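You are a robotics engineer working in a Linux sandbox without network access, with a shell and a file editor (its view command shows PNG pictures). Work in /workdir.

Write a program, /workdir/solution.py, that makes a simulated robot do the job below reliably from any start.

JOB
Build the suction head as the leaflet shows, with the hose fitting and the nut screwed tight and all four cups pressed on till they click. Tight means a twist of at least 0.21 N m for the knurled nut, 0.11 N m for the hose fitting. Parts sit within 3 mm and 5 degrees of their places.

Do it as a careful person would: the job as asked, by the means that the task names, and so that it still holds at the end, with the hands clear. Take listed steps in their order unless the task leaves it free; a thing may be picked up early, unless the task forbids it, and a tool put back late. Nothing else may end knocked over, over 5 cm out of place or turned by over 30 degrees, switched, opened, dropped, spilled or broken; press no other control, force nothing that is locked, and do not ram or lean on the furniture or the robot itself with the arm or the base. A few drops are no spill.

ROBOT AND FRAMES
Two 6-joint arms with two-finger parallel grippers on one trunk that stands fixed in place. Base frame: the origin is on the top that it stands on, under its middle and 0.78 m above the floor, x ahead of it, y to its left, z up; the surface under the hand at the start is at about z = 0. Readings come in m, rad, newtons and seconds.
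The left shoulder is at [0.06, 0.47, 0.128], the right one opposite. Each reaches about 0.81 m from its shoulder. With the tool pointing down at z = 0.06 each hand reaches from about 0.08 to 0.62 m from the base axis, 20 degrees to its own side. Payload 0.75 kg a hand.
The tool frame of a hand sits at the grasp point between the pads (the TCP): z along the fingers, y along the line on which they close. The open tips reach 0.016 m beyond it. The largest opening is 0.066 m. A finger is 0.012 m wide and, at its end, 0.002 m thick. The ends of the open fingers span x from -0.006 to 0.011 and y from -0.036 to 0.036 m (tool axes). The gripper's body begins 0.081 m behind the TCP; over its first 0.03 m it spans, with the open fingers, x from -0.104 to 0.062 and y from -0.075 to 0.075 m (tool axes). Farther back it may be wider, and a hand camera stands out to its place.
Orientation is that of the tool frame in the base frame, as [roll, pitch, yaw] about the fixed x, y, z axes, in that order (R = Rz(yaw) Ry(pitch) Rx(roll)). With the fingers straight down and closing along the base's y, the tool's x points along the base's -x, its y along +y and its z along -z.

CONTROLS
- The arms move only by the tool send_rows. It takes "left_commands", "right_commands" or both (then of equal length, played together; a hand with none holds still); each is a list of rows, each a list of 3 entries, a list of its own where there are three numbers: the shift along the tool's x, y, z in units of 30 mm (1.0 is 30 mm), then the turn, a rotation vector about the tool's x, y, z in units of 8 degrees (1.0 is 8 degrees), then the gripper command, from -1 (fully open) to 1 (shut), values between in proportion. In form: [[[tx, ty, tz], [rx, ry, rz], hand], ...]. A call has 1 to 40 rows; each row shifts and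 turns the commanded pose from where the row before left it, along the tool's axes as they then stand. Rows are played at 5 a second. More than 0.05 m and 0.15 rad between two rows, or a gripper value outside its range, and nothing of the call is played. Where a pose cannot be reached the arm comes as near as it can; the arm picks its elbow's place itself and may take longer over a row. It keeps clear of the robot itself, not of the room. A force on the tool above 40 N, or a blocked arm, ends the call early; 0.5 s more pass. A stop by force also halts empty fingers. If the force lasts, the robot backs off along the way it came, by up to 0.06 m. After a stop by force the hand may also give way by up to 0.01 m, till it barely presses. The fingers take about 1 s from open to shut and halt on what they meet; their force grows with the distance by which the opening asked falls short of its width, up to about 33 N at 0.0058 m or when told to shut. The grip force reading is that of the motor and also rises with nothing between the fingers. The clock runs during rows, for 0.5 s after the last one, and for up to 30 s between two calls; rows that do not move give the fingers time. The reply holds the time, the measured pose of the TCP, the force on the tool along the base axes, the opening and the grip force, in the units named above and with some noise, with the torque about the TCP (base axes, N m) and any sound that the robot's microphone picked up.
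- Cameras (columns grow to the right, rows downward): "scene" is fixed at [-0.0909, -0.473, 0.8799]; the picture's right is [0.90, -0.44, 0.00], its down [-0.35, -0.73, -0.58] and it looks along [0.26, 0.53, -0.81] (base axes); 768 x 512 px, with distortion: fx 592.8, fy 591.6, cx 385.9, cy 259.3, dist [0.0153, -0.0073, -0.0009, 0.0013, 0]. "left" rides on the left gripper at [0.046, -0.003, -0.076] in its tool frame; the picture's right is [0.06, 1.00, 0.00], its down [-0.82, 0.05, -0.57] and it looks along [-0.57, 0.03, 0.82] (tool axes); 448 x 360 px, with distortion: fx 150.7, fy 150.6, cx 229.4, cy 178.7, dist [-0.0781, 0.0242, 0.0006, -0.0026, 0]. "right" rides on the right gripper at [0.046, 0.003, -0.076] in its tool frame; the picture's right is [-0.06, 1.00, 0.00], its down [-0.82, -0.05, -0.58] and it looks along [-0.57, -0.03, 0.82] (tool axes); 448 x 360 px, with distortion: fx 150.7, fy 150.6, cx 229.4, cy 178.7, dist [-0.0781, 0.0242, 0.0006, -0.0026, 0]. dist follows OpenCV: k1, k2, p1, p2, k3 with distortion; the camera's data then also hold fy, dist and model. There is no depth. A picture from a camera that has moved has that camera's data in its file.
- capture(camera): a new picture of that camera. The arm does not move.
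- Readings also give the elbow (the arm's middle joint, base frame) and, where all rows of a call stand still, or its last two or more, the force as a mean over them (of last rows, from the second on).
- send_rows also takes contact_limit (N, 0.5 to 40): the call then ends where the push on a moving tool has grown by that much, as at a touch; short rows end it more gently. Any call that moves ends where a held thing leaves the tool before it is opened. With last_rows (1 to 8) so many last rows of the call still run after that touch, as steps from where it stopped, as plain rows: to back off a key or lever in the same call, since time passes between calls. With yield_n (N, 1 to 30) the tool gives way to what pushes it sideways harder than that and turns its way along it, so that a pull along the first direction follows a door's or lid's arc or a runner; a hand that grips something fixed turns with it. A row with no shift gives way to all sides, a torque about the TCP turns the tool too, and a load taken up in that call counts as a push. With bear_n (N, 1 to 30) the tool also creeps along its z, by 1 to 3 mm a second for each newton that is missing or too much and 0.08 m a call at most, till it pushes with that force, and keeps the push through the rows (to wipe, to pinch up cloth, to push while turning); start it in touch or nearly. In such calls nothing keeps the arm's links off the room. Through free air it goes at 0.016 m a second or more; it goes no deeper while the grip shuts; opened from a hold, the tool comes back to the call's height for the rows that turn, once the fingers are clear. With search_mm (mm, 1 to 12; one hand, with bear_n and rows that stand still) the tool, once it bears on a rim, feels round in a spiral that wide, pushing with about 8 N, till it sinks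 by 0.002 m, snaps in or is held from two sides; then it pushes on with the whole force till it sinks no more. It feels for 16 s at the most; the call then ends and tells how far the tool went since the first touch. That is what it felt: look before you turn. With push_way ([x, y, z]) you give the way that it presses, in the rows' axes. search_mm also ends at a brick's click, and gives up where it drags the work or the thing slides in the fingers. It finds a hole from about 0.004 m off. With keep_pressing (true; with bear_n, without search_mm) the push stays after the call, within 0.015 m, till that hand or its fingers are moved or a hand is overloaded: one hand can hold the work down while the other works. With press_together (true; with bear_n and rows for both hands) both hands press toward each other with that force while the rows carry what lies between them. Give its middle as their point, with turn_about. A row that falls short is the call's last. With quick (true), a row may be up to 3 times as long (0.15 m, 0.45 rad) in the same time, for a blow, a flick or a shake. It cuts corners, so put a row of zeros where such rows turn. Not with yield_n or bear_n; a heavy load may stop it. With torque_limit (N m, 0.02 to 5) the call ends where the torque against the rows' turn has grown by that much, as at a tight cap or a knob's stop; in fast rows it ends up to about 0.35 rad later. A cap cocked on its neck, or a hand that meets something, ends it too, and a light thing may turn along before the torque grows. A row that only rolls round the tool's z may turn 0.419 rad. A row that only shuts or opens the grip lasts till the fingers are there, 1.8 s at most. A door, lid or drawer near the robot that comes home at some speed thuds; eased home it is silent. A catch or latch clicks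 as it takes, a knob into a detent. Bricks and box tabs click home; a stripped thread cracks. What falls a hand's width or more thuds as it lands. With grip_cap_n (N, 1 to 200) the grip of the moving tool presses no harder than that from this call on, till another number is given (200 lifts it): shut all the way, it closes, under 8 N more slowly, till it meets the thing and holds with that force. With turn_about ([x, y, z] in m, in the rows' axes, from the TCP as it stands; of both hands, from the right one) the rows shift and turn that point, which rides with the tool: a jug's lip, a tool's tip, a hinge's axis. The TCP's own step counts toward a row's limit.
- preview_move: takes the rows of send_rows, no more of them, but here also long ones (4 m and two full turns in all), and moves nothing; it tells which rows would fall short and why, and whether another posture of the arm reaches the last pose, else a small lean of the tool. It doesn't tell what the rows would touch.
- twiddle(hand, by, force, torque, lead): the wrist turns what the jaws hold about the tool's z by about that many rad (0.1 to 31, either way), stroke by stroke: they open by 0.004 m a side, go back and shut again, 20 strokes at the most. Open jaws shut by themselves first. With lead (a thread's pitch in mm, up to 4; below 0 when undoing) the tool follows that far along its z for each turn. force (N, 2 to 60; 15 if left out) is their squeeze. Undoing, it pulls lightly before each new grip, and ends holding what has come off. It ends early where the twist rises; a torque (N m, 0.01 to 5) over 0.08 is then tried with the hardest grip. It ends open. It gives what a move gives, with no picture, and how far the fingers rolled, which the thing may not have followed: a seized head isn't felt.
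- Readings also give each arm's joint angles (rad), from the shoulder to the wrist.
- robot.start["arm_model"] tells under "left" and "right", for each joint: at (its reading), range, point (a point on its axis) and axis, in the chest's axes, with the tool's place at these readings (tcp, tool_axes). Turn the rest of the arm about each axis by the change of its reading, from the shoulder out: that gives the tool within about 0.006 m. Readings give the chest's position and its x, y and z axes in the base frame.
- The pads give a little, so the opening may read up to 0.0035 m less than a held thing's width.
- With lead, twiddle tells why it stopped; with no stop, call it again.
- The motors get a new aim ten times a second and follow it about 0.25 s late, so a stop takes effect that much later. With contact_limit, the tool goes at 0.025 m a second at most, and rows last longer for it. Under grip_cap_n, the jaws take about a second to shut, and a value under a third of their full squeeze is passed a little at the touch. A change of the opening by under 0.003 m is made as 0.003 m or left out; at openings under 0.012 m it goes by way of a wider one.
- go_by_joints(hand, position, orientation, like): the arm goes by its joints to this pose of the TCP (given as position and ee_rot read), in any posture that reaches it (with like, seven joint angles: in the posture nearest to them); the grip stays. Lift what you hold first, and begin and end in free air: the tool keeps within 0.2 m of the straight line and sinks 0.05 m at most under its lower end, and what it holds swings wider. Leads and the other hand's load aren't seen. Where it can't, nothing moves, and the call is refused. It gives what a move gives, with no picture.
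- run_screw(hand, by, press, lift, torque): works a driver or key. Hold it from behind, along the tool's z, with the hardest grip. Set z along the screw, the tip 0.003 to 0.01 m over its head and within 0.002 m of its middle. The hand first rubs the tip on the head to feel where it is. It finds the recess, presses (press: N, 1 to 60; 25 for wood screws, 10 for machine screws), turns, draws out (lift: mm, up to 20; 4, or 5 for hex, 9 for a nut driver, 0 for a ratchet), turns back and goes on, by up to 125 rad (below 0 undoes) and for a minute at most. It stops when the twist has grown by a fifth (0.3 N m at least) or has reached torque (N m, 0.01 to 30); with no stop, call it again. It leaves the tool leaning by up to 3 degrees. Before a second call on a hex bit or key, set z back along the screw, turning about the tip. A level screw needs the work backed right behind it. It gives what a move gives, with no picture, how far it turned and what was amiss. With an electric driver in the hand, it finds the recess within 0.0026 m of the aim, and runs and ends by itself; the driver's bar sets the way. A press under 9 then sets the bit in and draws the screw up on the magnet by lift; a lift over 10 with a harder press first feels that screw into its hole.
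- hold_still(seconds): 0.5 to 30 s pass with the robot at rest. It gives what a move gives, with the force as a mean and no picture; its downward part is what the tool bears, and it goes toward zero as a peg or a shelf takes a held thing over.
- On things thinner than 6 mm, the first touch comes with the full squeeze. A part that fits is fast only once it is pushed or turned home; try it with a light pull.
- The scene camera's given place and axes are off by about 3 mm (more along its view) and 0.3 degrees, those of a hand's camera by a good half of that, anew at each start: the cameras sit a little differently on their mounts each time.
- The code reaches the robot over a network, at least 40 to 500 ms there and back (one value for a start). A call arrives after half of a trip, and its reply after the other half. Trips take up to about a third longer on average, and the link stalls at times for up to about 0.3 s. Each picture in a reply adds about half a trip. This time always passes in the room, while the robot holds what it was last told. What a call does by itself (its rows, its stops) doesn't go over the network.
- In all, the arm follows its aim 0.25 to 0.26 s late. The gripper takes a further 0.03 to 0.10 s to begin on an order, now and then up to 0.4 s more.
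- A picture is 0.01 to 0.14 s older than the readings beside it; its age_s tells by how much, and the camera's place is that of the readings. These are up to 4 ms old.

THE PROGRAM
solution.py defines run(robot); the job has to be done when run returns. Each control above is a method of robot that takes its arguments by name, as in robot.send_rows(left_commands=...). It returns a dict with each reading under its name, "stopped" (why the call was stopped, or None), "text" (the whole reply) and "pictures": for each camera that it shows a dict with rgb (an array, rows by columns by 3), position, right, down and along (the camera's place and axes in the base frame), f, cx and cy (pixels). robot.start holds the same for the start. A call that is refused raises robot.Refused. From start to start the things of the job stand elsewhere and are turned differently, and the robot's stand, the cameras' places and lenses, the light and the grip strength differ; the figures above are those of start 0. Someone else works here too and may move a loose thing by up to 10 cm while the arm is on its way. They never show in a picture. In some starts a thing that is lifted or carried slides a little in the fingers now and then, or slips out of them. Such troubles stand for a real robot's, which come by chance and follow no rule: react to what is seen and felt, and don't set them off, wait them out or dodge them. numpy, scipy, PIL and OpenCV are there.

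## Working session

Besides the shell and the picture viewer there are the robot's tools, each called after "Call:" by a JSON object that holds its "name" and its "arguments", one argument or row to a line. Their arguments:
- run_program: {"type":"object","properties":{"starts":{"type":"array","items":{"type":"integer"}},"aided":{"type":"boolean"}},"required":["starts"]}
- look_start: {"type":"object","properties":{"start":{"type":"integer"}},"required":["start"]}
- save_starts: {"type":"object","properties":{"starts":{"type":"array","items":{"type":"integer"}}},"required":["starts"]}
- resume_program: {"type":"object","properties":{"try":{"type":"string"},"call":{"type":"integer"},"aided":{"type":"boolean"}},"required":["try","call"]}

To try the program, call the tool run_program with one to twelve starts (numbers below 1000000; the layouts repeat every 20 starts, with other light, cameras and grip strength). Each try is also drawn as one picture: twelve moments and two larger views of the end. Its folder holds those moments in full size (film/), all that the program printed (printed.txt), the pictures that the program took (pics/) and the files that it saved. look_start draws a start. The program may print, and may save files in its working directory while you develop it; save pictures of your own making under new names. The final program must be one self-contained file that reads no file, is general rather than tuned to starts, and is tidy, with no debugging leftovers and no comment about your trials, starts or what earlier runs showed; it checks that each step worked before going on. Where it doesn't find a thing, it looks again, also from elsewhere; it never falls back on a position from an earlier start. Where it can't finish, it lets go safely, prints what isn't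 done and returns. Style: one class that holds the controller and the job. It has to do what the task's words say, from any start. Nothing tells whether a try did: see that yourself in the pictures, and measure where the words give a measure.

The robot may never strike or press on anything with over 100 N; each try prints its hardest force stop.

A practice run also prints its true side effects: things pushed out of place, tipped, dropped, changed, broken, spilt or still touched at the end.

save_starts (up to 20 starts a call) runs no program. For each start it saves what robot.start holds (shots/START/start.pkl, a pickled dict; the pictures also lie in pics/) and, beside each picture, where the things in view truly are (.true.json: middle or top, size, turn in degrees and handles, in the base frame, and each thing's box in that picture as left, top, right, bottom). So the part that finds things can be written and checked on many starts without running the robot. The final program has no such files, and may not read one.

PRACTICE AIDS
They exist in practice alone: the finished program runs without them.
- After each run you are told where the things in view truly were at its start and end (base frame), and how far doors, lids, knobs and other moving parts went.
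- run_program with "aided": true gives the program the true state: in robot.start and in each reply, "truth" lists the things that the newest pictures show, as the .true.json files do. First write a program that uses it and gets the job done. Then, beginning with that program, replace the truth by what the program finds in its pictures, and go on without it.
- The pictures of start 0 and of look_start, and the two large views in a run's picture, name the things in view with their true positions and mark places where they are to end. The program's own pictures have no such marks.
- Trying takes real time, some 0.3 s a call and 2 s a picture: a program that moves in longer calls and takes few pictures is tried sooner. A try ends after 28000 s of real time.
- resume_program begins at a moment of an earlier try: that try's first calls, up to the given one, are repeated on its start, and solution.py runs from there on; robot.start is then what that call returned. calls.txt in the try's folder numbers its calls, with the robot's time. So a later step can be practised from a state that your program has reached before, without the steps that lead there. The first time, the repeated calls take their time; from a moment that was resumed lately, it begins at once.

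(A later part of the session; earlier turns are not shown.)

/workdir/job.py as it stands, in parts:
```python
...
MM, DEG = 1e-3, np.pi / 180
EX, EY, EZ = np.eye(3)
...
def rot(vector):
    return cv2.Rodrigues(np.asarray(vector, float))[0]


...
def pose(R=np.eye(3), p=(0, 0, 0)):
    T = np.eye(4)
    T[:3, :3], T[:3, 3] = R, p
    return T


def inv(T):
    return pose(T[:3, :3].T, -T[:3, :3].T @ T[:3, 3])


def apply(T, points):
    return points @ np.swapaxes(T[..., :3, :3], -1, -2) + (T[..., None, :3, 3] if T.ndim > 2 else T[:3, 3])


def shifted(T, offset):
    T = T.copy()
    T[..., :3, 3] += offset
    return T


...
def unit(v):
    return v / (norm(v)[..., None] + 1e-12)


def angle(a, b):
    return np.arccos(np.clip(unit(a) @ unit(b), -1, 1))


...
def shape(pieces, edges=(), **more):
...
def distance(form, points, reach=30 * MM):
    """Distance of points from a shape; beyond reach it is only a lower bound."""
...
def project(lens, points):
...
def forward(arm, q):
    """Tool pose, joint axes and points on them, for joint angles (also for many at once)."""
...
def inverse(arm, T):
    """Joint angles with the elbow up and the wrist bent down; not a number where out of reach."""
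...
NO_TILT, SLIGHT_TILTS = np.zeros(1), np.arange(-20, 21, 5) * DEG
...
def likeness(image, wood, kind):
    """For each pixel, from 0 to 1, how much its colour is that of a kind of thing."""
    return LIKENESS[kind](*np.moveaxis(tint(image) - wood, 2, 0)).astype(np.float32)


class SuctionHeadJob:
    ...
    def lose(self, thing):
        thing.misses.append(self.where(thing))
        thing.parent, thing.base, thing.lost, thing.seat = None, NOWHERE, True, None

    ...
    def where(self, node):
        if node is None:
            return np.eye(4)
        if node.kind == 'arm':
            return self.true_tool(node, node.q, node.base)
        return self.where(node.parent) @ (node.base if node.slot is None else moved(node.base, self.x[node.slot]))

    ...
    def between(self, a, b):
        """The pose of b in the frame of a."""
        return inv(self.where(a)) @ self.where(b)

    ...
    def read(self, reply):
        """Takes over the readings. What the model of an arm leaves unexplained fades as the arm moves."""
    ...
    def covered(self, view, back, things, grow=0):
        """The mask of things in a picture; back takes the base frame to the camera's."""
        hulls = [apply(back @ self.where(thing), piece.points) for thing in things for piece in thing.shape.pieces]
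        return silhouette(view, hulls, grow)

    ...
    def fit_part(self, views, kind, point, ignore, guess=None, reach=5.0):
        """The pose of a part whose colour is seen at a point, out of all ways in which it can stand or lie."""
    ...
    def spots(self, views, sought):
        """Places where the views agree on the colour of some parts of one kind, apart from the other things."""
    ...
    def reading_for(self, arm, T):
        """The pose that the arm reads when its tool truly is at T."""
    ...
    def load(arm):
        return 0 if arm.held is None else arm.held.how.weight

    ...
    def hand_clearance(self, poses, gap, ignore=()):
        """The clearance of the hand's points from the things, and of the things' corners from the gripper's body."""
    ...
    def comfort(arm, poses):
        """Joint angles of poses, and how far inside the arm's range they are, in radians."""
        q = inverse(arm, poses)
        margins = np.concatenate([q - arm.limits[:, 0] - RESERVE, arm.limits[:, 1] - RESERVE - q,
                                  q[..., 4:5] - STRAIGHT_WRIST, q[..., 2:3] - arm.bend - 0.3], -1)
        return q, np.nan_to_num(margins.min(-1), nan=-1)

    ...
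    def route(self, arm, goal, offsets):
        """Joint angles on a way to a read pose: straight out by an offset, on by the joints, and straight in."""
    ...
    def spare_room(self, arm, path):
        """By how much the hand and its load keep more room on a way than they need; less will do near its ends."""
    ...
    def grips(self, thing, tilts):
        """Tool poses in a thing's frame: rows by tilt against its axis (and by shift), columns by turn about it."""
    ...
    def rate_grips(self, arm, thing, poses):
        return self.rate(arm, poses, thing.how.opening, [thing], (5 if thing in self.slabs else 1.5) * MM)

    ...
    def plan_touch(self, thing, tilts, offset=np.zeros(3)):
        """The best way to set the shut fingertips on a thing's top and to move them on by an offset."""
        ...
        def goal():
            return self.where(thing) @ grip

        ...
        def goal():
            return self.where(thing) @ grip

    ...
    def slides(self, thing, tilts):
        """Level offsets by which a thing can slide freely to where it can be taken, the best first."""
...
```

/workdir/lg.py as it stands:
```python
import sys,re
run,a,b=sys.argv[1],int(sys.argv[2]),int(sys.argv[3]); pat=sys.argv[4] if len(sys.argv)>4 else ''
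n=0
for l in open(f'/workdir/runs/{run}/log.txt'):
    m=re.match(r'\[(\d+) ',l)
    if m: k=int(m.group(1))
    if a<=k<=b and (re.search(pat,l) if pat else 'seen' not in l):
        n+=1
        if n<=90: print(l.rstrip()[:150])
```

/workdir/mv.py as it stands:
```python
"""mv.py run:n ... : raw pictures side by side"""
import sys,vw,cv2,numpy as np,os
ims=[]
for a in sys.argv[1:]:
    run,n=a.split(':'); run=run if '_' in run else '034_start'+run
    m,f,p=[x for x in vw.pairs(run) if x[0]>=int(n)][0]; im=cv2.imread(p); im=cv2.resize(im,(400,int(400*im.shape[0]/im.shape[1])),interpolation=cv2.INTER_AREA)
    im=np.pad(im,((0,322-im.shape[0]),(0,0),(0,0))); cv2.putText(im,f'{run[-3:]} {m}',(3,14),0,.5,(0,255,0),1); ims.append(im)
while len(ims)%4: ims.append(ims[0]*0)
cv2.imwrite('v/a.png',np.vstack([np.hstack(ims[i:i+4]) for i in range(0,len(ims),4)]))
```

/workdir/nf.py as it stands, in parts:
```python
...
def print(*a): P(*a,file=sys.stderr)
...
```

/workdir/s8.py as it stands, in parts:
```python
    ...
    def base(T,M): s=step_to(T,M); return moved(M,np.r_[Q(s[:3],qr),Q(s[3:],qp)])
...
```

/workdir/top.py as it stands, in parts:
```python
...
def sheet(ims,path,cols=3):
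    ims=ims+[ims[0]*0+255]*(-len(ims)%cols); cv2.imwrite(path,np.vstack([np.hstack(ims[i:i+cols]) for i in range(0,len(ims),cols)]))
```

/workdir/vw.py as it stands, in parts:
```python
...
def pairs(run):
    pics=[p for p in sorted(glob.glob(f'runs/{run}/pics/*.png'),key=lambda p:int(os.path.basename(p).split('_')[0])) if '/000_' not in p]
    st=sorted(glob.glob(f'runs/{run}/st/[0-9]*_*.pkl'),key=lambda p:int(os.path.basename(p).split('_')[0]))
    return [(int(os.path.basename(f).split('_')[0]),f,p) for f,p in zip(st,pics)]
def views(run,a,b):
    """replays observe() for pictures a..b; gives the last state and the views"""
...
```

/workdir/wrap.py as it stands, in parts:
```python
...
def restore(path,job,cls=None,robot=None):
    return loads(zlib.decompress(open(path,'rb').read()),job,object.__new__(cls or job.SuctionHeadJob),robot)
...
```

View /workdir/v/a.png

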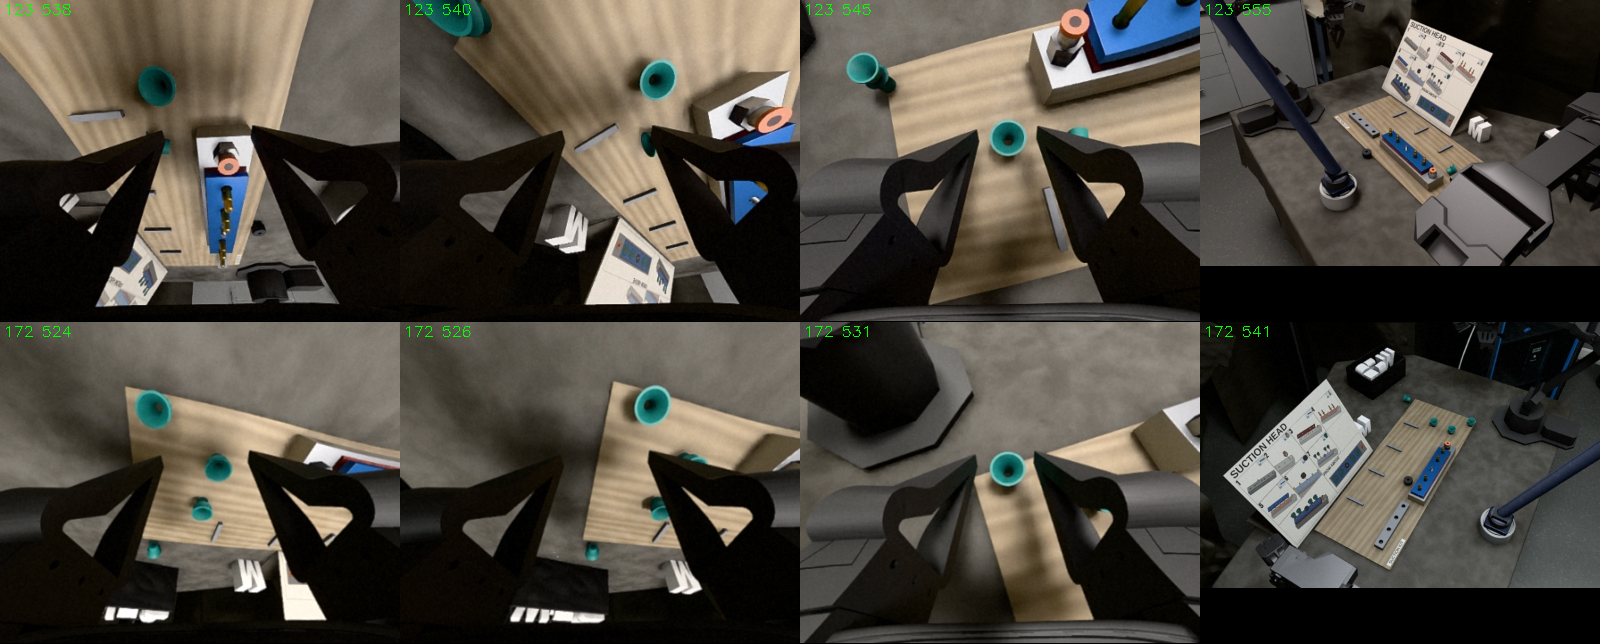

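```bash
cd /workdir && cat src/c_parts.py; cat h9.py; ls runs/042_start172/st | head -50 | tr '\n' ' '
```

```text
    # ------------------------------------------------------------ finding the small parts

    def patches(self, views, kind, point, ignore=()):
        """The surroundings of a point in those views that show it, the nearest first."""
        result = []
        for view in views:
            C = self.where(self.board) @ view.eye
            local = apply(inv(C), point)
            pixel = project(view.lens, local)
            half = int(12 + 70 * MM * view.lens.fx / max(local[2], 0.05))
            low = np.maximum(np.round(pixel).astype(int) - half, 0)
            crop = np.s_[low[1]:low[1] + 2 * half, low[0]:low[0] + 2 * half]
            if local[2] > 0.04 and within(view.clear, pixel + [[0, 0], [-6, 0], [6, 0], [0, -6]]).any():
                image, clear = view.image[crop], view.clear[crop]
                lens = Record(**{**vars(view.lens), 'cx': view.lens.cx - low[0], 'cy': view.lens.cy - low[1]})
                others = [(t.shape, inv(self.where(t))) for t in self.things if t not in ignore]
                others = [(form, back) for form, back in others
                          if hides(form, apply(back, C[:3, 3]), apply(back, point + AROUND), 4 * MM).any()]
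                result.append(Record(back=inv(C), eye=C[:3, 3], lens=lens, clear=clear, others=others, image=image,
                                     scale=view.lens.fx / norm(local), fields={},
                                     field=edge_field(image, likeness(image, view.wood, kind)) * clear[..., None]))
        return sorted(result, key=lambda patch: -patch.scale)[:5]

    @staticmethod
    def evidence(patch, form, T, poses, sigma):
        """How many pixels of edge a patch shows where a part would have them, for poses near T; and of how many."""
        points, normals, side = outline(form, apply(inv(T), patch.eye))
        world = apply(T, points)
        pixels = project(patch.lens, apply(patch.back, world))
        seen = within(patch.clear, pixels)
        for other, back in patch.others:
            seen &= ~hides(other, apply(back, patch.eye), apply(back, world), -0.5 * MM)
        if not seen.any():
            return np.zeros(len(poses)), 0
        points, normals, side, pixels = points[seen], normals[seen], side[seen], pixels[seen]
        tangents = np.cross(unit(apply(inv(T), patch.eye) - points), normals)
        along = (project(patch.lens, apply(patch.back @ T, points + 0.1 * MM * tangents)) - pixels) * 25
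        nx, ny = (unit(along)[:, ::-1] * [-1, 1]).T
        weights = norm(along)[:, None] * np.c_[nx * nx - ny * ny, 2 * nx * ny, side * nx, side * ny]
        if sigma not in patch.fields:
            patch.fields[sigma] = blur(patch.field, sigma) if sigma else patch.field
        found = sample(patch.fields[sigma], project(patch.lens, apply(patch.back @ poses, points)))
        return np.einsum('npc,pc->n', found, weights), norm(along) @ (1 + abs(side))

    def match(self, patches, form, T, sigma, rounds, ignore=None):
        """Searches round a pose for the one that fits best; sigma is given in the part's own axes.

        Unless ignore is None the part has to rest on something. Gives the evidence, its share and the pose.
        """
        chance = np.random.default_rng(0)
        middle = form.middle
        root = sigma if sigma.ndim > 1 else np.diag(sigma)
        mean, cover, best = np.zeros(6), np.eye(6), T
        for width in rounds + (None,):
            tries = chance.multivariate_normal(mean, cover, 160) if width is not None else mean[None]
            steps = tries @ root.T
            poses = np.tile(np.eye(4), (len(tries), 1, 1))
            poses[:, :3, :3] = Rotation.from_rotvec(steps[:, :3]).as_matrix() @ T[:3, :3]
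            poses[:, :3, 3] = apply(T, middle) + steps[:, 3:] - poses[:, :3, :3] @ middle
            found = [self.evidence(patch, form, best, poses, width and round(width * MM * patch.scale, 1))
                     for patch in patches]
            total = sum(f[1] for f in found) + 1e-9
            merit = sum(f[0] for f in found) - 0.003 * total * (tries ** 2).sum(1)
            if ignore is not None:
                merit -= 0.015 * total * np.maximum(abs(self.clearance(poses, form.skin, ignore)) / MM - 1, 0)
            if width is None:
                return merit[0] - 0.15 * total, merit[0] / total, poses[0]
            elite = tries[np.argsort(-merit)[:16]]
            mean, cover = elite[:8].mean(0), 0.15 * cover + np.cov(elite.T) + 0.01 ** 2 * np.eye(6)
            step = root @ mean
            best = moved(T @ pose(p=middle), step) @ pose(p=-middle)

    def fit_part(self, views, kind, point, ignore, guess=None, reach=5.0):
        """The pose of a part whose colour is seen at a point, out of all ways in which it can stand or lie."""
        form = SHAPES[kind]
        patches = self.patches(views, kind, point, ignore)
        middle = form.coloured.middle
        starts = [] if guess is None else [guess]
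        for tilt in form.rests:
            for yaw in range(0, 360, 30) if tilt % 180 else (0, 30) if kind == 'fitting' else (0,):
                T = pose(rot(EZ * yaw * DEG) @ rot(EY * tilt * DEG))
                starts.append(self.dropped(form, shifted(T, point - apply(T, middle)), ignore))
        tries = []
        for T in starts:
            upright = abs(T[2, 2]) > 0.9999
            sigma = spread([0, 0, 10] if upright else 10, [reach, reach, 3])
            tries.append((self.match(patches[:3], form, T, sigma, (3, 2), ignore), upright))
        results = [self.polish(patches, form, T, upright, ignore)
                   for (_, _, T), upright in sorted(tries, key=lambda t: -t[0][0] * (1 + t[1]))[:4]]
        if kind == 'nut':
            T = max(results, key=MERIT)[2] @ pose(rot(EY * np.pi), 2 * form.middle)
            results.append(self.polish(patches, form, T, abs(T[2, 2]) > 0.9999, ignore))
        return max(results, key=MERIT)

    def polish(self, patches, form, T, upright, ignore):
        """Fits a part closely. One that stands upright stays so, and is preferred a little."""
        sigma = spread([0, 0, 10], [2, 2, 0]) if upright else spread(7, 3)
        start = self.dropped(form, T, ignore) if upright else T
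        merit, share, T = self.match(patches, form, start, sigma, (2, 1.5, 1, 0, 0, 0), ignore)
        return merit * (1.12 if upright else 1), share, T

    def dropped(self, form, T, ignore):
        """A pose raised or lowered till the part rests on what is under it."""
        poses = np.array([shifted(T, EZ * (z - apply(T, form.skin)[:, 2].min())) for z in np.arange(0, 0.08, MM)])
        points = form.skin * [0.3, 0.3, 1] if abs(T[2, 2]) > 0.9999 else form.skin
        return poses[np.argmax(self.clearance(poses, points, ignore) > -0.3 * MM)]

    def spots(self, views, sought):
        """Places where the views agree on the colour of some parts of one kind, apart from the other things."""
        kind = sought[0].kind
        known = [thing for thing in self.things if thing not in sought and not thing.lost
                 and (thing not in self.slabs or kind == 'nut' and thing is not self.board)]
        axes = np.arange(0.0, 0.62, 4 * MM), np.arange(-0.56, 0.56, 4 * MM)
        heights = (0.012, 0.022, 0.034, 0.05)
        grid = np.stack(np.meshgrid(*axes, heights), -1).reshape(len(axes[1]), -1, 3)
        found, count = 0, 1.0
        for view in views:
            back = inv(self.where(self.board) @ view.eye)
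            local = apply(back, grid)
            pixels = np.where(local[..., 2:] > 0.03, project(view.lens, local), -9)
            masked = self.covered(view, back, known, 2)
            if kind == 'fitting':
                masked |= self.covered(view, back, [self.gasket], 4)
            valid = (view.clear & ~masked).astype(np.float32)
            colour = likeness(view.image, view.wood, kind) * valid
            found += sample(blur(cv2.dilate(colour, np.ones((3, 3))), 1), pixels)
            count += sample(valid, pixels)
        volume = blur((found / count).reshape(len(axes[1]), len(axes[0]), -1), 0.8 if kind == 'fitting' else 1.5)
        volume -= 2 * blur(volume, 8) * (kind == 'nut')
        near = distance(self.board.shape, apply(inv(self.where(self.board)), grid[:, ::len(heights)]), 1) < 0.14
        best = volume.max(2) * near
        rows, columns = np.nonzero((best == cv2.dilate(best, np.ones((9, 9)))) & (best > 0.04))
        order = np.argsort(-best[rows, columns])
        cells, result = np.stack(np.meshgrid(*axes), -1), []
        for r, c in zip(rows[order][:12], columns[order][:12]):
            level = volume[r, c].argmax()
            labels = cv2.connectedComponents((volume[..., level] > 0.4 * best[r, c]).view(np.uint8))[1]
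            blob = (labels == labels[r, c]) & (norm(cells - cells[r, c]) < 1.1 * SHAPES[kind].high[2])
            result.append((np.r_[np.average(cells[blob], 0, best[blob]), heights[level]], best[r, c]))
        return result
import os; os.environ['OPENBLAS_NUM_THREADS']='1'
import sys,vw,job,cv2,numpy as np,re,time
from job import *
cv2.setNumThreads(1)
kind=sys.argv[1]
for run in sys.argv[2:]:
    ls=[l for l in open(f'runs/{run}/log.txt') if 'inspect '+kind in l][:3]
    for l in ls:
        n=int(re.match(r'\[(\d+)',l).group(1))
        J,V=vw.views(run,n-2,n)
        at=np.array([float(x) for x in re.search(r'\] inspect \w+ \S+ \S+ \[(.*?)\]',l).group(1).split()])*MM
        t=min([p for p in J.parts if p.kind==kind],key=lambda p:norm(J.where(p)[:3,3]-at))
        J.close_looks=lambda *a:V; out=[]; J.note=lambda *a:out.append(' '.join(map(str,a))); t0=time.process_time()
        r=J.inspect(t)
        print(run[-7:],n,'OLD',' '.join(l.split()[4:6]),l.split()[-1],'NEW',r,re.sub(r'np.float64|\s+',' ',' '.join(out[::-1]))[:170],f'{time.process_time()-t0:.1f}s',flush=True)
006_scene.pkl 008_left.pkl 010_left.pkl 012_left.pkl 014_left.pkl 016_left.pkl 019_right.pkl 021_right.pkl 023_right.pkl 025_right.pkl 027_right.pkl 031_right.pkl 033_right.pkl 035_right.pkl 038_right.pkl 044_right.pkl 048_right.pkl 051_right.pkl 059_right.pkl 061_right.pkl 064_right.pkl 066_right.pkl 068_right.pkl 071_right.pkl 077_right.pkl 080_right.pkl 083_right.pkl 091_right.pkl 093_right.pkl 095_right.pkl 098_right.pkl 104_right.pkl 107_right.pkl 110_right.pkl 120_right.pkl 123_right.pkl 126_right.pkl 153_right.pkl 158_left.pkl 160_left.pkl 162_left.pkl 165_left.pkl 171_left.pkl 174_left.pkl 176_left.pkl 179_left.pkl 192_left.pkl 195_left.pkl 197_left.pkl 200_right.pkl 
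```

```bash
cd /workdir && sed -n 140,340p src/b_core.py; cat wrap.py
```

```text
        """From now on the thing moves with another parent; what is known of its pose is kept."""
        (T, G), (above, G_above) = self.frame(thing), self.frame(parent)
        thing.parent, thing.base = parent, inv(above) @ T
        if thing.slot is not None:
            F = np.eye(len(self.x))
            F[thing.slot] = np.linalg.solve(self.twists(above[:3, :3], T[:3, 3]), G - G_above)
            self.P, self.x[thing.slot] = F @ self.P @ F.T, 0
            self.loosen(thing, sigma)

    @staticmethod
    def twists(R, origin):
        return np.block([[R, np.zeros((3, 3))], [skew(origin) @ R, R]])

    def true_tool(self, arm, q, reading):
        dq = joint_errors(arm, q) @ self.x[arm.errors]
        return moved(forward(arm, q + dq)[0] @ inv(forward(arm, q)[0]) @ reading, self.x[arm.slot])

    def where(self, node):
        if node is None:
            return np.eye(4)
        if node.kind == 'arm':
            return self.true_tool(node, node.q, node.base)
        return self.where(node.parent) @ (node.base if node.slot is None else moved(node.base, self.x[node.slot]))

    def frame(self, node):
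        """A node's pose in the base frame, and the twist by which each state moves it."""
        if node is None:
            return np.eye(4), np.zeros((6, len(self.x)))
        above, G = self.frame(node.parent)
        if node.kind == 'arm':
            T, (_, axes, points) = self.where(node), forward(node, node.q)
            G[:, node.errors] = np.c_[axes, np.cross(points, axes)].T @ joint_errors(node, node.q)
        else:
            T = above @ (node.base if node.slot is None else moved(node.base, self.x[node.slot]))
        if node.slot is not None:
            G[:, node.slot] = self.twists(above[:3, :3], T[:3, 3])
        return T, G

    def between(self, a, b):
        """The pose of b in the frame of a."""
        return inv(self.where(a)) @ self.where(b)

    @staticmethod
    def tool_reading(reply, name):
        return pose(Rotation.from_euler('xyz', reply[name + '_ee_rot']).as_matrix(), reply[name + '_position'])

    def read(self, reply):
        """Takes over the readings. What the model of an arm leaves unexplained fades as the arm moves."""
        for arm in self.arms:
            reading = self.tool_reading(reply, arm.name)
            step = step_to(reading, arm.base)
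            keep = np.exp(-norm(step[:3]) / 1.0 - norm(step[3:]) / 0.25)
            self.x[arm.slot] *= keep
            self.P[arm.slot] *= keep
            self.P[:, arm.slot] *= keep
            self.loosen(arm, ARM_DRIFT * np.sqrt(1 - keep ** 2))
            arm.base, arm.q = reading, np.delete(reply[arm.name + '_joint angles'], 2) * arm.signs
            exact = inverse(arm, reading)
            if abs(exact - arm.q).max() < 0.02:
                arm.q = exact
            if reply[arm.name + '_finger_gap'] != arm.gap:
                arm.gap = reply[arm.name + '_finger_gap']
                arm.fingers.shape = jaws(arm.gap)
        self.sounds.append(reply.get('heard', ''))
        return reply

    # ------------------------------------------------------------ fitting the model to pictures

    def snap(self, camera):
        reply = self.robot.capture(camera=camera.name)
        self.sounds.append(reply.get('heard', ''))
        return self.make_view(camera, reply['pictures'][camera.name]['rgb'])

    def make_view(self, camera, rgb):
        """A picture, with masks of what is free of the arms, and clear of the fingers too."""
        view = Record(camera=camera, lens=camera.lens, image=rgb.astype(np.float32) / 255, maps={}, wood=None,
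                      free=np.zeros(rgb.shape[:2], bool))
        view.free[5:-5 if camera.parent is None else -30, 5:-5] = True
        back = inv(self.where(camera))
        for arm in self.arms:
            if arm is not camera.parent:
                _, _, joints = forward(arm, arm.q)
                cube = slab(*[(-36, 36)] * 3).points
                hulls = [np.vstack([cube + a, cube + b]) for a, b in zip(joints[1:3], joints[2:4])]
                hulls += [apply(self.where(arm), piece.points) for piece in arm.fingers.shape.pieces + WRIST.pieces]
                view.free &= ~silhouette(view, [apply(back, points) for points in hulls], 2)
        view.clear = view.free
        if camera.parent is not None:
            to_camera = self.between(camera, camera.parent)
            fingers = [apply(to_camera, piece.points) for piece in camera.parent.fingers.shape.pieces]
            view.clear = view.free & ~silhouette(view, fingers, 2)
        return view

    def visible(self, view, thing, points):
        """Which of a thing's points (in the base frame) the camera sees."""
        C = self.where(view.camera)
        local = apply(inv(C), points)
        seen = within(view.clear, project(view.lens, local)) & (local[:, 2] > 15 * MM)
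        for other in self.things:
            if seen.any() and other is not thing:
                back = inv(self.where(other))
                seen[seen] = ~hides(other.shape, apply(back, C[:3, 3]), apply(back, points[seen]), 0.4 * MM)
        return seen

    def edges_of(self, view, thing):
        """The edges that a thing should show: points and tangents in its own frame."""
        T, edges = self.where(thing), thing.shape.edges
        to_camera = inv(self.where(view.camera)) @ T
        eye = inv(to_camera)[:3, 3]
        top = project(view.lens, apply(to_camera, edges[:, :3]))
        below = project(view.lens, apply(to_camera, edges[:, :3] - edges[:, 6:] * EZ))
        ahead = project(view.lens, apply(to_camera, edges[:, :3] + 0.1 * MM * edges[:, 3:6]))
        side = abs(((below - top) * unit(ahead - top)[:, ::-1] * [1, -1]).sum(1))
        facing = (np.cross(edges[:, 3:6], EZ) * (eye - edges[:, :3])).sum(1) > 0
        edges = edges[~(facing & (side > 0.6) & (side < 3.5)), :6]
        if thing.kind != 'fingers':
            edges = edges[~hides(thing.shape, eye, edges[:, :3], -0.2 * MM)]
        return edges[self.visible(view, thing, apply(T, edges[:, :3]))]

    def linearise(self, view, thing, edges):
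        """Pixels and normals of edges, their motion by a twist of the thing, and that twist by the states."""
        (C, G_camera), (T, G) = self.frame(view.camera), self.frame(thing)
        points, tangents = apply(T, edges[:, :3]), edges[:, 3:6] @ T[:3, :3].T
        pixels = project(view.lens, apply(inv(C), points))
        by_shift = np.stack([(project(view.lens, apply(inv(C), points + 1e-5 * e)) - pixels) / 1e-5
                             for e in np.eye(3)], -1)
        normals = unit(np.einsum('nij,nj->ni', by_shift, tangents))[:, ::-1] * [1, -1]
        flow = np.concatenate([np.cross((points - T[:3, 3])[:, None], by_shift), by_shift], -1)
        return pixels, normals, flow, np.linalg.solve(self.twists(np.eye(3), T[:3, 3]), G - G_camera)

    @staticmethod
    def close_in(view, models, S):
        """Searches at random for the twists that put the edges near edges of the picture."""
        if 'edges' not in view.maps:
            view.maps['edges'] = edge_maps(view.image)
        flow = np.vstack([np.pad(m[2], ((0, 0), (0, 0), (6 * k, len(S) - 6 * k - 6))) for k, m in enumerate(models)])
        pixels, normals = (np.vstack([m[k] for m in models]) for k in (0, 1))
        some = slice(None, None, 1 + len(pixels) // 250)
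        values, vectors = np.linalg.eigh(S)
        root = vectors * np.sqrt(np.maximum(values, 0))
        flow, pixels, normals = flow[some] @ root, pixels[some], normals[some]
        modes = np.linalg.svd(np.einsum('ni,nij->nj', normals, flow), full_matrices=False)[2][:8]
        flow = (flow @ modes.T).astype(np.float32)
        band = np.round(np.arctan2(normals[:, 1], normals[:, 0]) * 8 / np.pi).astype(int) % 8
        height, width = view.free.shape
        chance = np.random.default_rng(0)
        mean, cover = np.zeros(len(modes)), np.eye(len(modes))
        for sigma, count in ((4, 2000), (4, 600), (2.5, 600), (2.5, 400), (1.3, 400), (1.3, 400), (1.3, 300)):
            if sigma not in view.maps:
                view.maps[sigma] = np.vstack([blur(m * view.clear, sigma) for m in view.maps['edges']])
            tries = chance.multivariate_normal(mean, cover, count).astype(np.float32)
            at = np.clip(pixels + np.moveaxis(flow @ tries.T, 2, 0), 0, [width - 1, height - 1])
            at[..., 1] += band * height
            merit = sample(view.maps[sigma], at, cv2.INTER_NEAREST).mean(1) - 0.002 * (tries ** 2).sum(1)
            best = tries[np.argsort(-merit)[:30]]
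            mean, cover = best[:8].mean(0), 1.2 * np.cov(best.T) + 0.02 ** 2 * np.eye(len(modes))
        return root @ modes.T @ mean

    def fit(self, view, things, commit=True):
        """Fits things to a picture. Gives, for each, the number of edge points in view and the share that match."""
        start = self.x.copy()
        scores = [(0, 0.0)] * len(things)
        for reach in (None, 3.5, 2.5, 2, 1.5, 1.5):
            if reach in (None, 3.5, 2):
                edges = [self.edges_of(view, thing) for thing in things]
                shown = [k for k in range(len(things)) if len(edges[k]) >= 8]
                if not shown:
                    self.x = start
                    return scores
            models = [self.linearise(view, things[k], edges[k]) for k in shown]
            Z = np.vstack([m[3] for m in models])
            S = Z @ self.P @ Z.T + np.diag(np.tile(spread(0.06, 0.12), len(shown)) ** 2)
            J = np.vstack([np.pad(np.einsum('ni,nij->nj', m[1], m[2]), ((0, 0), (6 * k, len(S) - 6 * k - 6)))
                           for k, m in enumerate(models)])
            if reach is None:
                if np.percentile(np.einsum('ni,ij,nj->n', J, S, J), 70) > 1.5 ** 2:
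                    self.x = start + self.P @ Z.T @ np.linalg.solve(S, self.close_in(view, models, S))
                continue
            offset, strength = np.hstack([nearest_edges(view.image, m[0], m[1], reach) for m in models])
            y = Z @ (self.x - start)
            target = offset + J @ y
            for _ in range(4):
                weight = ramp(strength, 0.012, 0.05) / (1 + ((target - J @ y) * 4 / reach) ** 2) ** 2 / 0.4 ** 2
                A = J.T @ (weight[:, None] * J)
                pull = np.linalg.solve(np.eye(len(S)) + A @ S, J.T @ (weight * target))
                y = S @ pull
            self.x = start + self.P @ Z.T @ pull
        matched = np.split(ramp(strength, 0.012, 0.05) * (abs(target - J @ y) < 0.6),
                           np.cumsum([len(m[0]) for m in models])[:-1])
        for k, match in zip(shown, matched):
            scores[k] = (len(match), float(match.mean()))
        if commit:
            gain = self.P @ Z.T
            self.P = self.P - gain @ np.linalg.solve(np.eye(len(S)) + A @ S, A) @ gain.T
            self.P = (self.P + self.P.T) / 2
        return scores
"""dev wrapper: logs calls, snapshots the job state at every picture"""
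import sys,os,pickle,time,io,traceback,copy,zlib
sys.path.insert(0,'/workdir')
import numpy as np
np.set_printoptions(precision=1,suppress=True,linewidth=200)
class Proxy:
    def __init__(s,robot,n0=0):
        s._r=robot; s.start=robot.start; s.Refused=robot.Refused; s.n=n0; s.f=open('log.txt','w'); s.calls=[]; s.clock=0; s.last=robot.start; s.truth=None; s.truths={}
    def log(s,*a):
        print(f'[{s.n} {s.clock:.0f}s]',*a,file=s.f,flush=True)
    def __getattr__(s,k):
        fn=getattr(s._r,k)
        def call(**kw):
            try: r=fn(**kw)
            except s.Refused as e: s.log('REFUSED',k,e); raise
            s.n+=1; s.clock=r.get('clock',s.clock)
            if 'clock' in r: s.last=r
            if r.get('truth'): s.truth=r['truth']; s.truths[s.n]=r['truth']
            s.calls.append((s.n,k,kw,{a:b for a,b in r.items() if a!='pictures'}))
            extra={a:b for a,b in r.items() if a not in s.start and a not in('pictures','taken','truth') and 'mean force' not in a and 'joints allow' not in a and 'allow a turn' not in a and 'stops so far' not in a}
            extra={a:b for a,b in extra.items() if not a.startswith('stopped in')}
            if r.get('stopped') or extra: s.log('  ',k,(r.get('stopped') or '').split(';')[0],extra or '')
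            return r
        return call
def dumps(J,job):
    b=io.BytesIO(); p=pickle.Pickler(b); ids={id(v):k for k,v in job.SHAPES.items()}; ids[id(J.robot)]='robot'
    p.persistent_id=lambda o:ids.get(id(o)); p.dump({k:v for k,v in J.__dict__.items() if k not in('views',)}); return b.getvalue()
def loads(data,job,J,robot=None):
    u=pickle.Unpickler(io.BytesIO(data)); u.persistent_load=lambda k:robot if k=='robot' else job.SHAPES[k]
    J.__dict__.update(u.load()); J.views=[]
    for t in J.things:
        for k,v in dict(guess=(.3,None),attempts=0).items(): t.__dict__.setdefault(k,v)
    for a in J.arms: a.__dict__.setdefault('pace',1.0)
    return J
def snapshot(J,job,name):
    os.makedirs('st',exist_ok=True); open(f'st/{name}.pkl','wb').write(zlib.compress(dumps(J,job),1))
def restore(path,job,cls=None,robot=None):
    return loads(zlib.decompress(open(path,'rb').read()),job,object.__new__(cls or job.SuctionHeadJob),robot)
def dev_class(job):
    class Dev(job.SuctionHeadJob):
        def snap(s,camera):
            snapshot(s,job,'%03d_%s'%(s.robot.n+1,camera.name)); return super().snap(camera)
        def note(s,*a): s.robot.log(*[round(float(x),2) if isinstance(x,(float,np.floating)) and abs(x)>.1 else x for x in a])
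        def mark(s,name):
            s.read(s.robot.hold_still(seconds=.5)); snapshot(s,job,'step%03d'%s.robot.n); s.robot.log('STEP',name,'cpu',round(time.process_time()))
    return Dev
def finish(R):
    pickle.dump((R.start,R.calls),open('calls.pkl','wb')); pickle.dump(R.truths,open('truths.pkl','wb')); R.log('cpu',round(time.process_time()))
```

```bash
cd /workdir && cat vw.py; cat > j3.py <<'E'
"""nut spots of a survey ending at call n"""
import os; os.environ['OPENBLAS_NUM_THREADS']='1'
import sys,vw,job,cv2,numpy as np
from job import *
np.set_printoptions(precision=1,suppress=True,linewidth=200)
run,a,b=sys.argv[1],int(sys.argv[2]),int(sys.argv[3]); true=np.array(eval(sys.argv[4]))*MM
J,V=vw.views(run,a,b); print(len(V),'views')
J.lose(J.nut)
for p,s in J.spots(V,[J.nut]):
    m,sh,T=J.fit_part(V,'nut',p,[J.nut]); print(p*1000,round(s,2),round(m),round(sh,2),T[:3,3]*1000,round(angle(T[:3,2],EZ)/DEG))
m,sh,T=J.fit_part(V,'nut',true,[J.nut]); print('TRUE',round(m),round(sh,2),T[:3,3]*1000,round(angle(T[:3,2],EZ)/DEG))
ims=[]
for v in V:
    px=project(v.lens,apply(inv(J.where(J.board)@v.eye),true)).round().astype(int)
    known=[t for t in J.things if not t.lost and t is not J.board]
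    masked=J.covered(v,inv(J.where(J.board)@v.eye),known,2)
    im=(v.image[...,::-1]*255).astype(np.uint8).copy(); lk=(likeness(v.image,v.wood,'nut')*255).astype(np.uint8)
    l3=np.dstack([lk,lk,lk]); l3[masked|~v.clear,2]=160
    if -20<px[0]<im.shape[1]+20 and -20<px[1]<im.shape[0]+20:
        c=[np.pad(x,((70,70),(70,70),(0,0)))[px[1]+30:px[1]+110,px[0]+30:px[0]+110] for x in(im,l3)]
        ims.append(cv2.resize(np.vstack(c),None,fx=2,fy=2,interpolation=0))
cv2.imwrite(sys.argv[5],np.hstack(ims[:10]))
E
python3 j3.py 042_start172 496 521 "[305,-21,16]" v/a1.png; python3 lg.py 042_start123 279 313 'seen|STEP' | head -3;  python3 j3.py 042_start123 284 312 "[149,100,10]" v/a2.png; python3 -c "
import cv2,numpy as np
a,b=cv2.imread('v/a1.png'),cv2.imread('v/a2.png'); w=max(a.shape[1],b.shape[1])
cv2.imwrite('v/a.png',np.vstack([np.pad(x,((0,4),(0,w-x.shape[1]),(0,0))) for x in(a,b)]))"
```

```text
import sys,glob,re,job,wrap,numpy as np,os
from job import *
np.set_printoptions(precision=2,suppress=True,linewidth=200)
def pairs(run):
    pics=[p for p in sorted(glob.glob(f'runs/{run}/pics/*.png'),key=lambda p:int(os.path.basename(p).split('_')[0])) if '/000_' not in p]
    st=sorted(glob.glob(f'runs/{run}/st/[0-9]*_*.pkl'),key=lambda p:int(os.path.basename(p).split('_')[0]))
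    return [(int(os.path.basename(f).split('_')[0]),f,p) for f,p in zip(st,pics)]
def views(run,a,b):
    """replays observe() for pictures a..b; gives the last state and the views"""
    out=[]
    for n,f,p in pairs(run):
        if not a<=n<=b: continue
        cam=re.search(r'_(\w+)\.pkl',os.path.basename(f)).group(1); assert cam in p,(f,p)
        J=wrap.restore(f,job); c=J.scene if cam=='scene' else [x for x in J.arms if x.name==cam][0].camera
        J.snap=lambda c:J.make_view(c,cv2.imread(p)[...,::-1].copy()); v=J.seek_slabs(c); v.n=n; out.append(v)
    return J,out
def crop(J,v,point,half=30,k=4,kind=None,things=()):
    C=J.where(J.board)@v.eye; loc=apply(inv(C),point); px=project(v.lens,loc)
    if loc[2]<.02 or not within(v.free,px[None])[0]: return None
    im=(v.image[...,::-1]*255).astype(np.uint8); M=np.array([[k,0,k*(half-px[0])],[0,k,k*(half-px[1])]],float)
    out=cv2.warpAffine(im,M,(2*half*k,2*half*k),flags=cv2.INTER_CUBIC)
    for t in things:
        T=J.where(t) if not isinstance(t,tuple) else t[1]; f=t.shape if not isinstance(t,tuple) else t[0]
        pts=outline(f,apply(inv(T),C[:3,3]))[0] if hasattr(f,'profile') else f.edges[:,:3]
        for q in project(v.lens,apply(inv(C)@T,pts)): cv2.circle(out,tuple(int(x) for x in M@[*q,1]),1,(255,0,255),-1)
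    cv2.putText(out,str(v.n),(3,14),0,.5,(0,255,0),1)
    if kind:
        l=cv2.warpAffine((likeness(v.image,v.wood,kind)*255).astype(np.uint8),M,out.shape[:2]); out=np.vstack([out,cv2.cvtColor(l,8)])
    return out
def row(ims,n=8):
    ims=[i for i in ims if i is not None][:n]; return np.hstack(ims+[ims[0]*0]*(n-len(ims)))
12 views
[ 569.4 -478.4   22. ] 0.57 27 0.21 [ 553.6 -471.1    8.2] 55
[302.7 -19.3  12. ] 0.53 267 0.61 [303.2 -17.8   6. ] 0
[ 554.6 -446.    50. ] 0.46 0 0.15 [ 556.9 -452.1   23.4] 133
[ 349.7 -310.3   12. ] 0.27 63 0.21 [ 344.4 -294.5   41. ] 180
[270.2  74.5  22. ] 0.27 21 0.18 [270.1  65.   25.3] 22
[270.  120.8  22. ] 0.24 -11 0.13 [269.  123.5  26.1] 24
[ 475.5 -358.5   12. ] 0.24 38 0.24 [ 487.7 -363.8   28.1] 101
[ 276.6 -304.5   12. ] 0.23 55 0.21 [ 268.9 -292.8   44. ] 180
[ 236.8 -367.    12. ] 0.23 114 0.24 [ 225.5 -357.1   44. ] 180
[ 277.  -155.8   22. ] 0.23 57 0.23 [ 266.7 -151.2   58.8] 86
[542.6 291.8  12. ] 0.2 0 -0.14 [545.7 285.7  -9.4] 0
[269.9 165.2  22. ] 0.2 -2 0.15 [268.3 165.8  27.7] 31
TRUE 267 0.61 [303.2 -17.7   6. ] 0
[280 628s] STEP recover cpu 51
[284 635s]    seen board 219:0.95 block 148:0.66 gasket 125:0.95 plate 90:1.00
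[286 640s]    seen board 88:1.00 block 70:0.96 gasket 132:0.92 plate 115:0.97
14 views
[ 518. -408.   12.] 0.52 0 0.15 [ 531.5 -399.6   24.7] 142
[ 287.7 -194.7   12. ] 0.39 188 0.26 [ 282.9 -181.2   41. ] 180
[148.5 105.5  12. ] 0.38 223 0.5 [145.1 100.5  -0. ] 0
[403.7 368.3  12. ] 0.32 39 0.23 [389.4 354.7  11.1] 42
[337.6 -32.2  12. ] 0.32 17 0.18 [339.9 -14.1  26.6] 42
[ 303.7 -116.6   12. ] 0.29 91 0.23 [ 292.6 -107.1   41. ] 180
[ 552.5 -214.5   12. ] 0.28 2 0.19 [ 545.7 -215.4    4.3] 46
[  64.7 -271.1   34. ] 0.27 -39 0.09 [  75.3 -273.3    5.8] 35
[217.2 165.8  12. ] 0.27 -5 0.14 [218.2 168.2  26.4] 24
[441.8  -7.1  50. ] 0.27 80 0.3 [448.2 -17.3  35.6] 46
[ 524.5 -350.4   12. ] 0.27 36 0.29 [ 516.2 -354.5   12.4] 33
[335.1  66.9  34. ] 0.27 36 0.21 [343.9  53.   29.1] 130
TRUE 222 0.5 [145.1 100.5   0. ] 0
```

View /workdir/v/a.png

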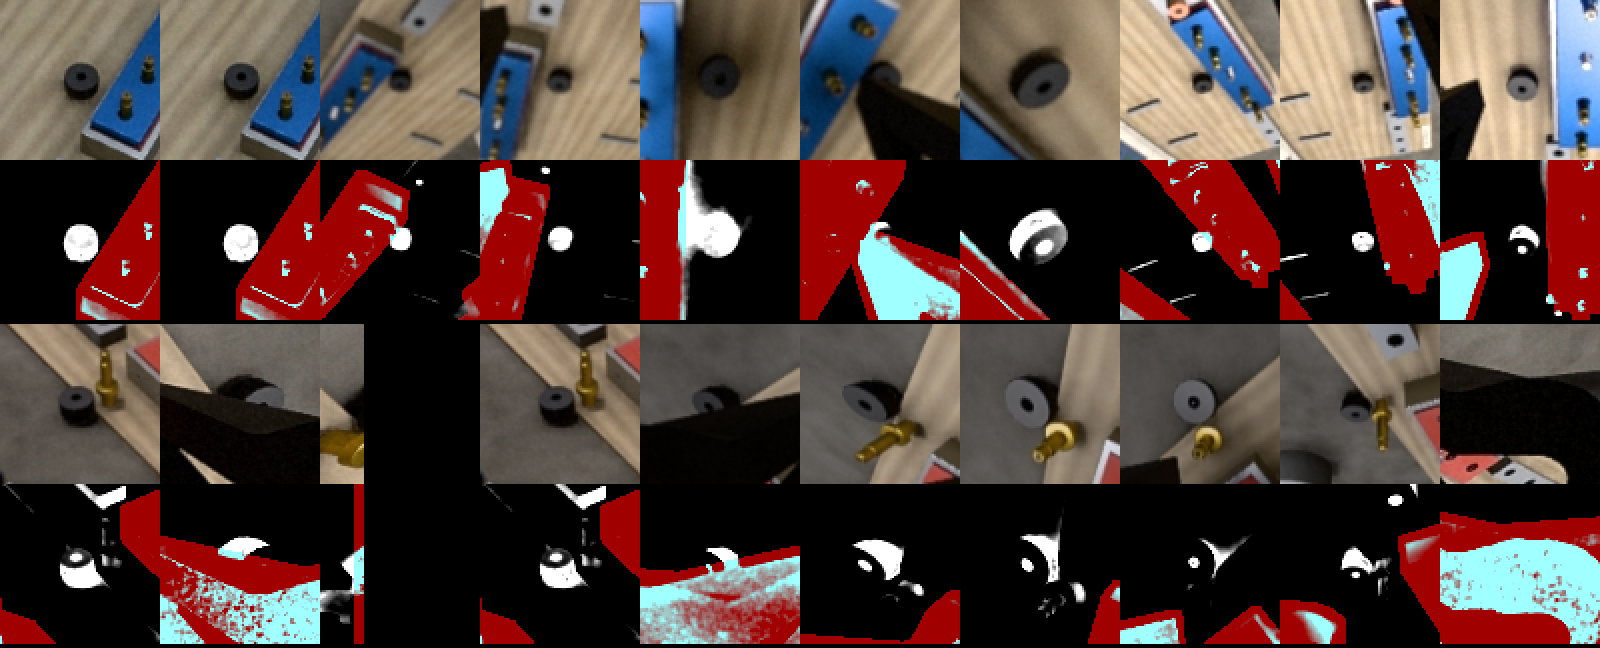

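```bash
cd /workdir && cat > j4.py <<'E'
import os; os.environ['OPENBLAS_NUM_THREADS']='1'
import sys,vw,job,wrap,cv2,numpy as np,pickle
from job import *
np.set_printoptions(precision=2,suppress=True,linewidth=200)
run,n=sys.argv[1],int(sys.argv[2])
f=[x for x in vw.pairs(run) if x[0]>=n][0][1]; J=wrap.restore(f,job)
start,calls=pickle.load(open(f'runs/{run}/calls.pkl','rb'))
J.read([c for c in calls if c[0]==n+1][0][3])
arm=[a for a in J.arms if a.held is not None][0]
B=J.where(J.block); print('block',B[:3,3]*1000,np.degrees(np.arctan2(B[1,0],B[0,0])),'q',arm.q)
for yaw in (-90,90):
  T=pose(rot(EZ*yaw*DEG),np.array(eval(sys.argv[3]))*MM+0.022*EZ)@inv(J.between(arm,J.block)); goal=J.reading_for(arm,T)
  print('yaw',yaw,inverse(arm,goal))
  ends=np.array([arm.base[:3,3],goal[:3,3]])
  over=[np.maximum(h-ends[:,2:],0)*EZ+i*unit((arm.shoulder-ends)*[1,.5,0]) for h,i in((0,0),(.08,0),(.12,0),(.16,.04),(.2,.1),(.24,.18))]
  around=np.random.default_rng(0).uniform([-0.05,-0.1,0],[0.15,0.1,0.14],(80,2,3))
  for k,o in enumerate(over+list(around)):
    p=J.route(arm,goal,o)
    if p is not None:
        s=J.spare_room(arm,p)
        if k<6 or s>-.004:
            poses=forward(arm,p)[0]@inv(arm.base)@J.where(arm); pts=apply(J.between(arm,J.block),J.block.shape.skin)
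            near={t.kind:round(1000*min(distance(t.shape,apply(inv(J.where(t))@P,pts),1).min() for P in poses[3:-3])) for t in J.things if t.kind in('trunk','backdrop','gasket','plate')}
            print(k,round(s*1000,1),'min q3 %.2f'%p[:,2].min(),near)
E
python3 j4.py 042_start174 44 "[257.8,-40,38]" | head -50; cat dv.py | head -30; python3 mv.py 042_start175:151 042_start175:182 042_start175:184 042_start175:198
```

```text
block [201.07 -42.72  76.98] -169.84034568315937 q [1.27 0.39 1.55 0.02 1.21 1.14]
yaw -90 [ 1.12  0.45  1.53  0.03  1.14 -0.41]
0 -39.6 min q3 1.53 {'trunk': 39, 'gasket': 19, 'plate': 46, 'backdrop': 92}
1 -37.5 min q3 1.49 {'trunk': 31, 'gasket': 33, 'plate': 41, 'backdrop': 98}
2 -8.7 min q3 1.41 {'trunk': 16, 'gasket': 42, 'plate': 41, 'backdrop': 115}
3 -14.0 min q3 1.50 {'trunk': 16, 'gasket': 47, 'plate': 48, 'backdrop': 126}
4 -8.2 min q3 1.53 {'trunk': 19, 'gasket': 51, 'plate': 48, 'backdrop': 128}
5 -8.5 min q3 1.53 {'trunk': 21, 'gasket': 47, 'plate': 44, 'backdrop': 128}
12 -0.8 min q3 0.34 {'trunk': 17, 'gasket': 37, 'plate': 29, 'backdrop': 94}
18 0.1 min q3 0.68 {'trunk': 15, 'gasket': 40, 'plate': 33, 'backdrop': 96}
76 2.4 min q3 1.34 {'trunk': 34, 'gasket': 46, 'plate': 47, 'backdrop': 94}
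yaw 90 [1.14 0.52 1.4  0.03 1.2  2.76]
0 -24.8 min q3 1.40 {'trunk': 14, 'gasket': 20, 'plate': 11, 'backdrop': 87}
1 -8.9 min q3 1.36 {'trunk': 13, 'gasket': 33, 'plate': 28, 'backdrop': 93}
2 -6.9 min q3 1.28 {'trunk': 16, 'gasket': 50, 'plate': 51, 'backdrop': 111}
3 -16.0 min q3 1.39 {'trunk': 16, 'gasket': 54, 'plate': 52, 'backdrop': 126}
4 -15.9 min q3 1.40 {'trunk': 19, 'gasket': 51, 'plate': 48, 'backdrop': 128}
5 -15.9 min q3 1.40 {'trunk': 21, 'gasket': 47, 'plate': 44, 'backdrop': 128}
12 -2.5 min q3 0.34 {'trunk': 17, 'gasket': 37, 'plate': 38, 'backdrop': 88}
18 2.9 min q3 0.68 {'trunk': 15, 'gasket': 42, 'plate': 43, 'backdrop': 93}
76 3.0 min q3 1.20 {'trunk': 34, 'gasket': 50, 'plate': 48, 'backdrop': 95}
84 0.9 min q3 1.03 {'trunk': 23, 'gasket': 37, 'plate': 36, 'backdrop': 75}
import sys,job,wrap,top,dry
from job import *
def load(s): return wrap.loads(open(f'v/dry{s}.pkl','rb').read(),job,object.__new__(dry.Dry))
if __name__=='__main__':
    ims=[]
    for s in sys.argv[1:]:
        J=load(s); ims.append(top.top(J,s,mark=J.current)); print(s,J.current.kind,J.where(J.current)[:3,3]*1000,J.where(J.current)[:3,2]*10,*J.log[-5:],sep=' | ')
    top.sheet(ims,'v/dv.png')
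```

View /workdir/v/a.png

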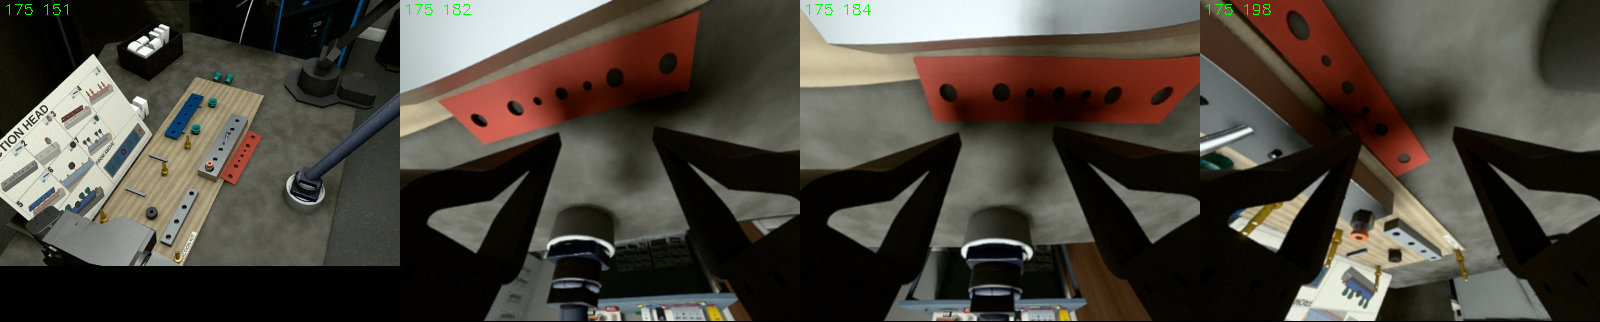

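```bash
cd /workdir && python3 lg.py 042_start175 184 200 . | head -30; cat > j5.py <<'E'
import os; os.environ['OPENBLAS_NUM_THREADS']='1'
import sys,vw,job,wrap,cv2,numpy as np,pickle,glob,top
from job import *
np.set_printoptions(precision=2,suppress=True,linewidth=200)
J=wrap.restore(sys.argv[1],job); t=getattr(J,sys.argv[2]); T=J.where(t)
print(T[:3,3]*1000,T[:3,:3]); print('block',J.where(J.block)[:3,3]*1000,J.where(J.block)[:3,0],'board',J.where(J.board)[:3,3]*1000)
G=J.grips(t,SLIGHT_TILTS); P=T@G
for arm in J.arms:
    m=J.rate_grips(arm,t,P); print(arm.name,m.max(), 'comfort',J.comfort(arm,P.reshape(-1,4,4))[1].max())
flat=P.reshape(-1,4,4)
print(np.round(J.hand_clearance(shifted(flat,5*MM*EZ),t.how.opening,[t])*1000).reshape(P.shape[:2]).T)
print('slides',np.array(J.slides(t,SLIGHT_TILTS)[:5])*1000)
print('touch',J.plan_touch(t,SLIGHT_TILTS[::2]) is not None)
top.sheet([top.top(J,'x',mark=t)],'v/dv.png')
E
ls runs/042_start175/st/step2*; python3 j5.py runs/042_start175/st/step201.pkl gasket
```

```text
[184 358s]    seen board 12:1.00 block 42:1.00 gasket 185:0.77 plate 0:0.00
[184 358s] drag gasket left [-15.   0.   0.]
[187 373s]    seen board 26:1.00 block 96:0.90 gasket 145:0.86 plate 21:1.00
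[191 381s]    approach left 2 [ 0.4 -0.5  0.9]
[198 399s]    seen board 186:0.93 block 44:0.89 gasket 141:0.63 plate 0:0.00
[200 403s]    seen board 38:0.74 block 140:0.94 gasket 168:0.80 plate 77:0.96
[200 403s] TROUBLE the gasket cannot be brought to its place
runs/042_start175/st/step201.pkl
runs/042_start175/st/step229.pkl
runs/042_start175/st/step234.pkl
runs/042_start175/st/step262.pkl
runs/042_start175/st/step267.pkl
runs/042_start175/st/step295.pkl
[181.95 -67.1    0.8 ] [[ 0.02 -0.99 -0.12]
 [ 1.    0.02  0.  ]
 [-0.   -0.12  0.99]]
block [246.21 -85.41  37.75] [ 0.04  1.   -0.  ] board [336.99 -20.57  -0.01]
left -9.0 comfort 0.6277608618396027
right -9.0 comfort 0.7938600636964419
[[-1. -1. -1. -2. -2. -2. -2. -2. -3. -2. -1. -1. -2. -2. -3. -3. -3. -3. -1. -1. -1. -2. -2. -2. -2. -2. -2.]
 [-2. -1. -1. -2. -2. -2. -2. -2. -2. -2. -1. -1. -1. -1. -1. -1. -2. -2. -2. -1. -1. -2. -2. -2. -2. -2. -2.]]
slides []
touch True
```

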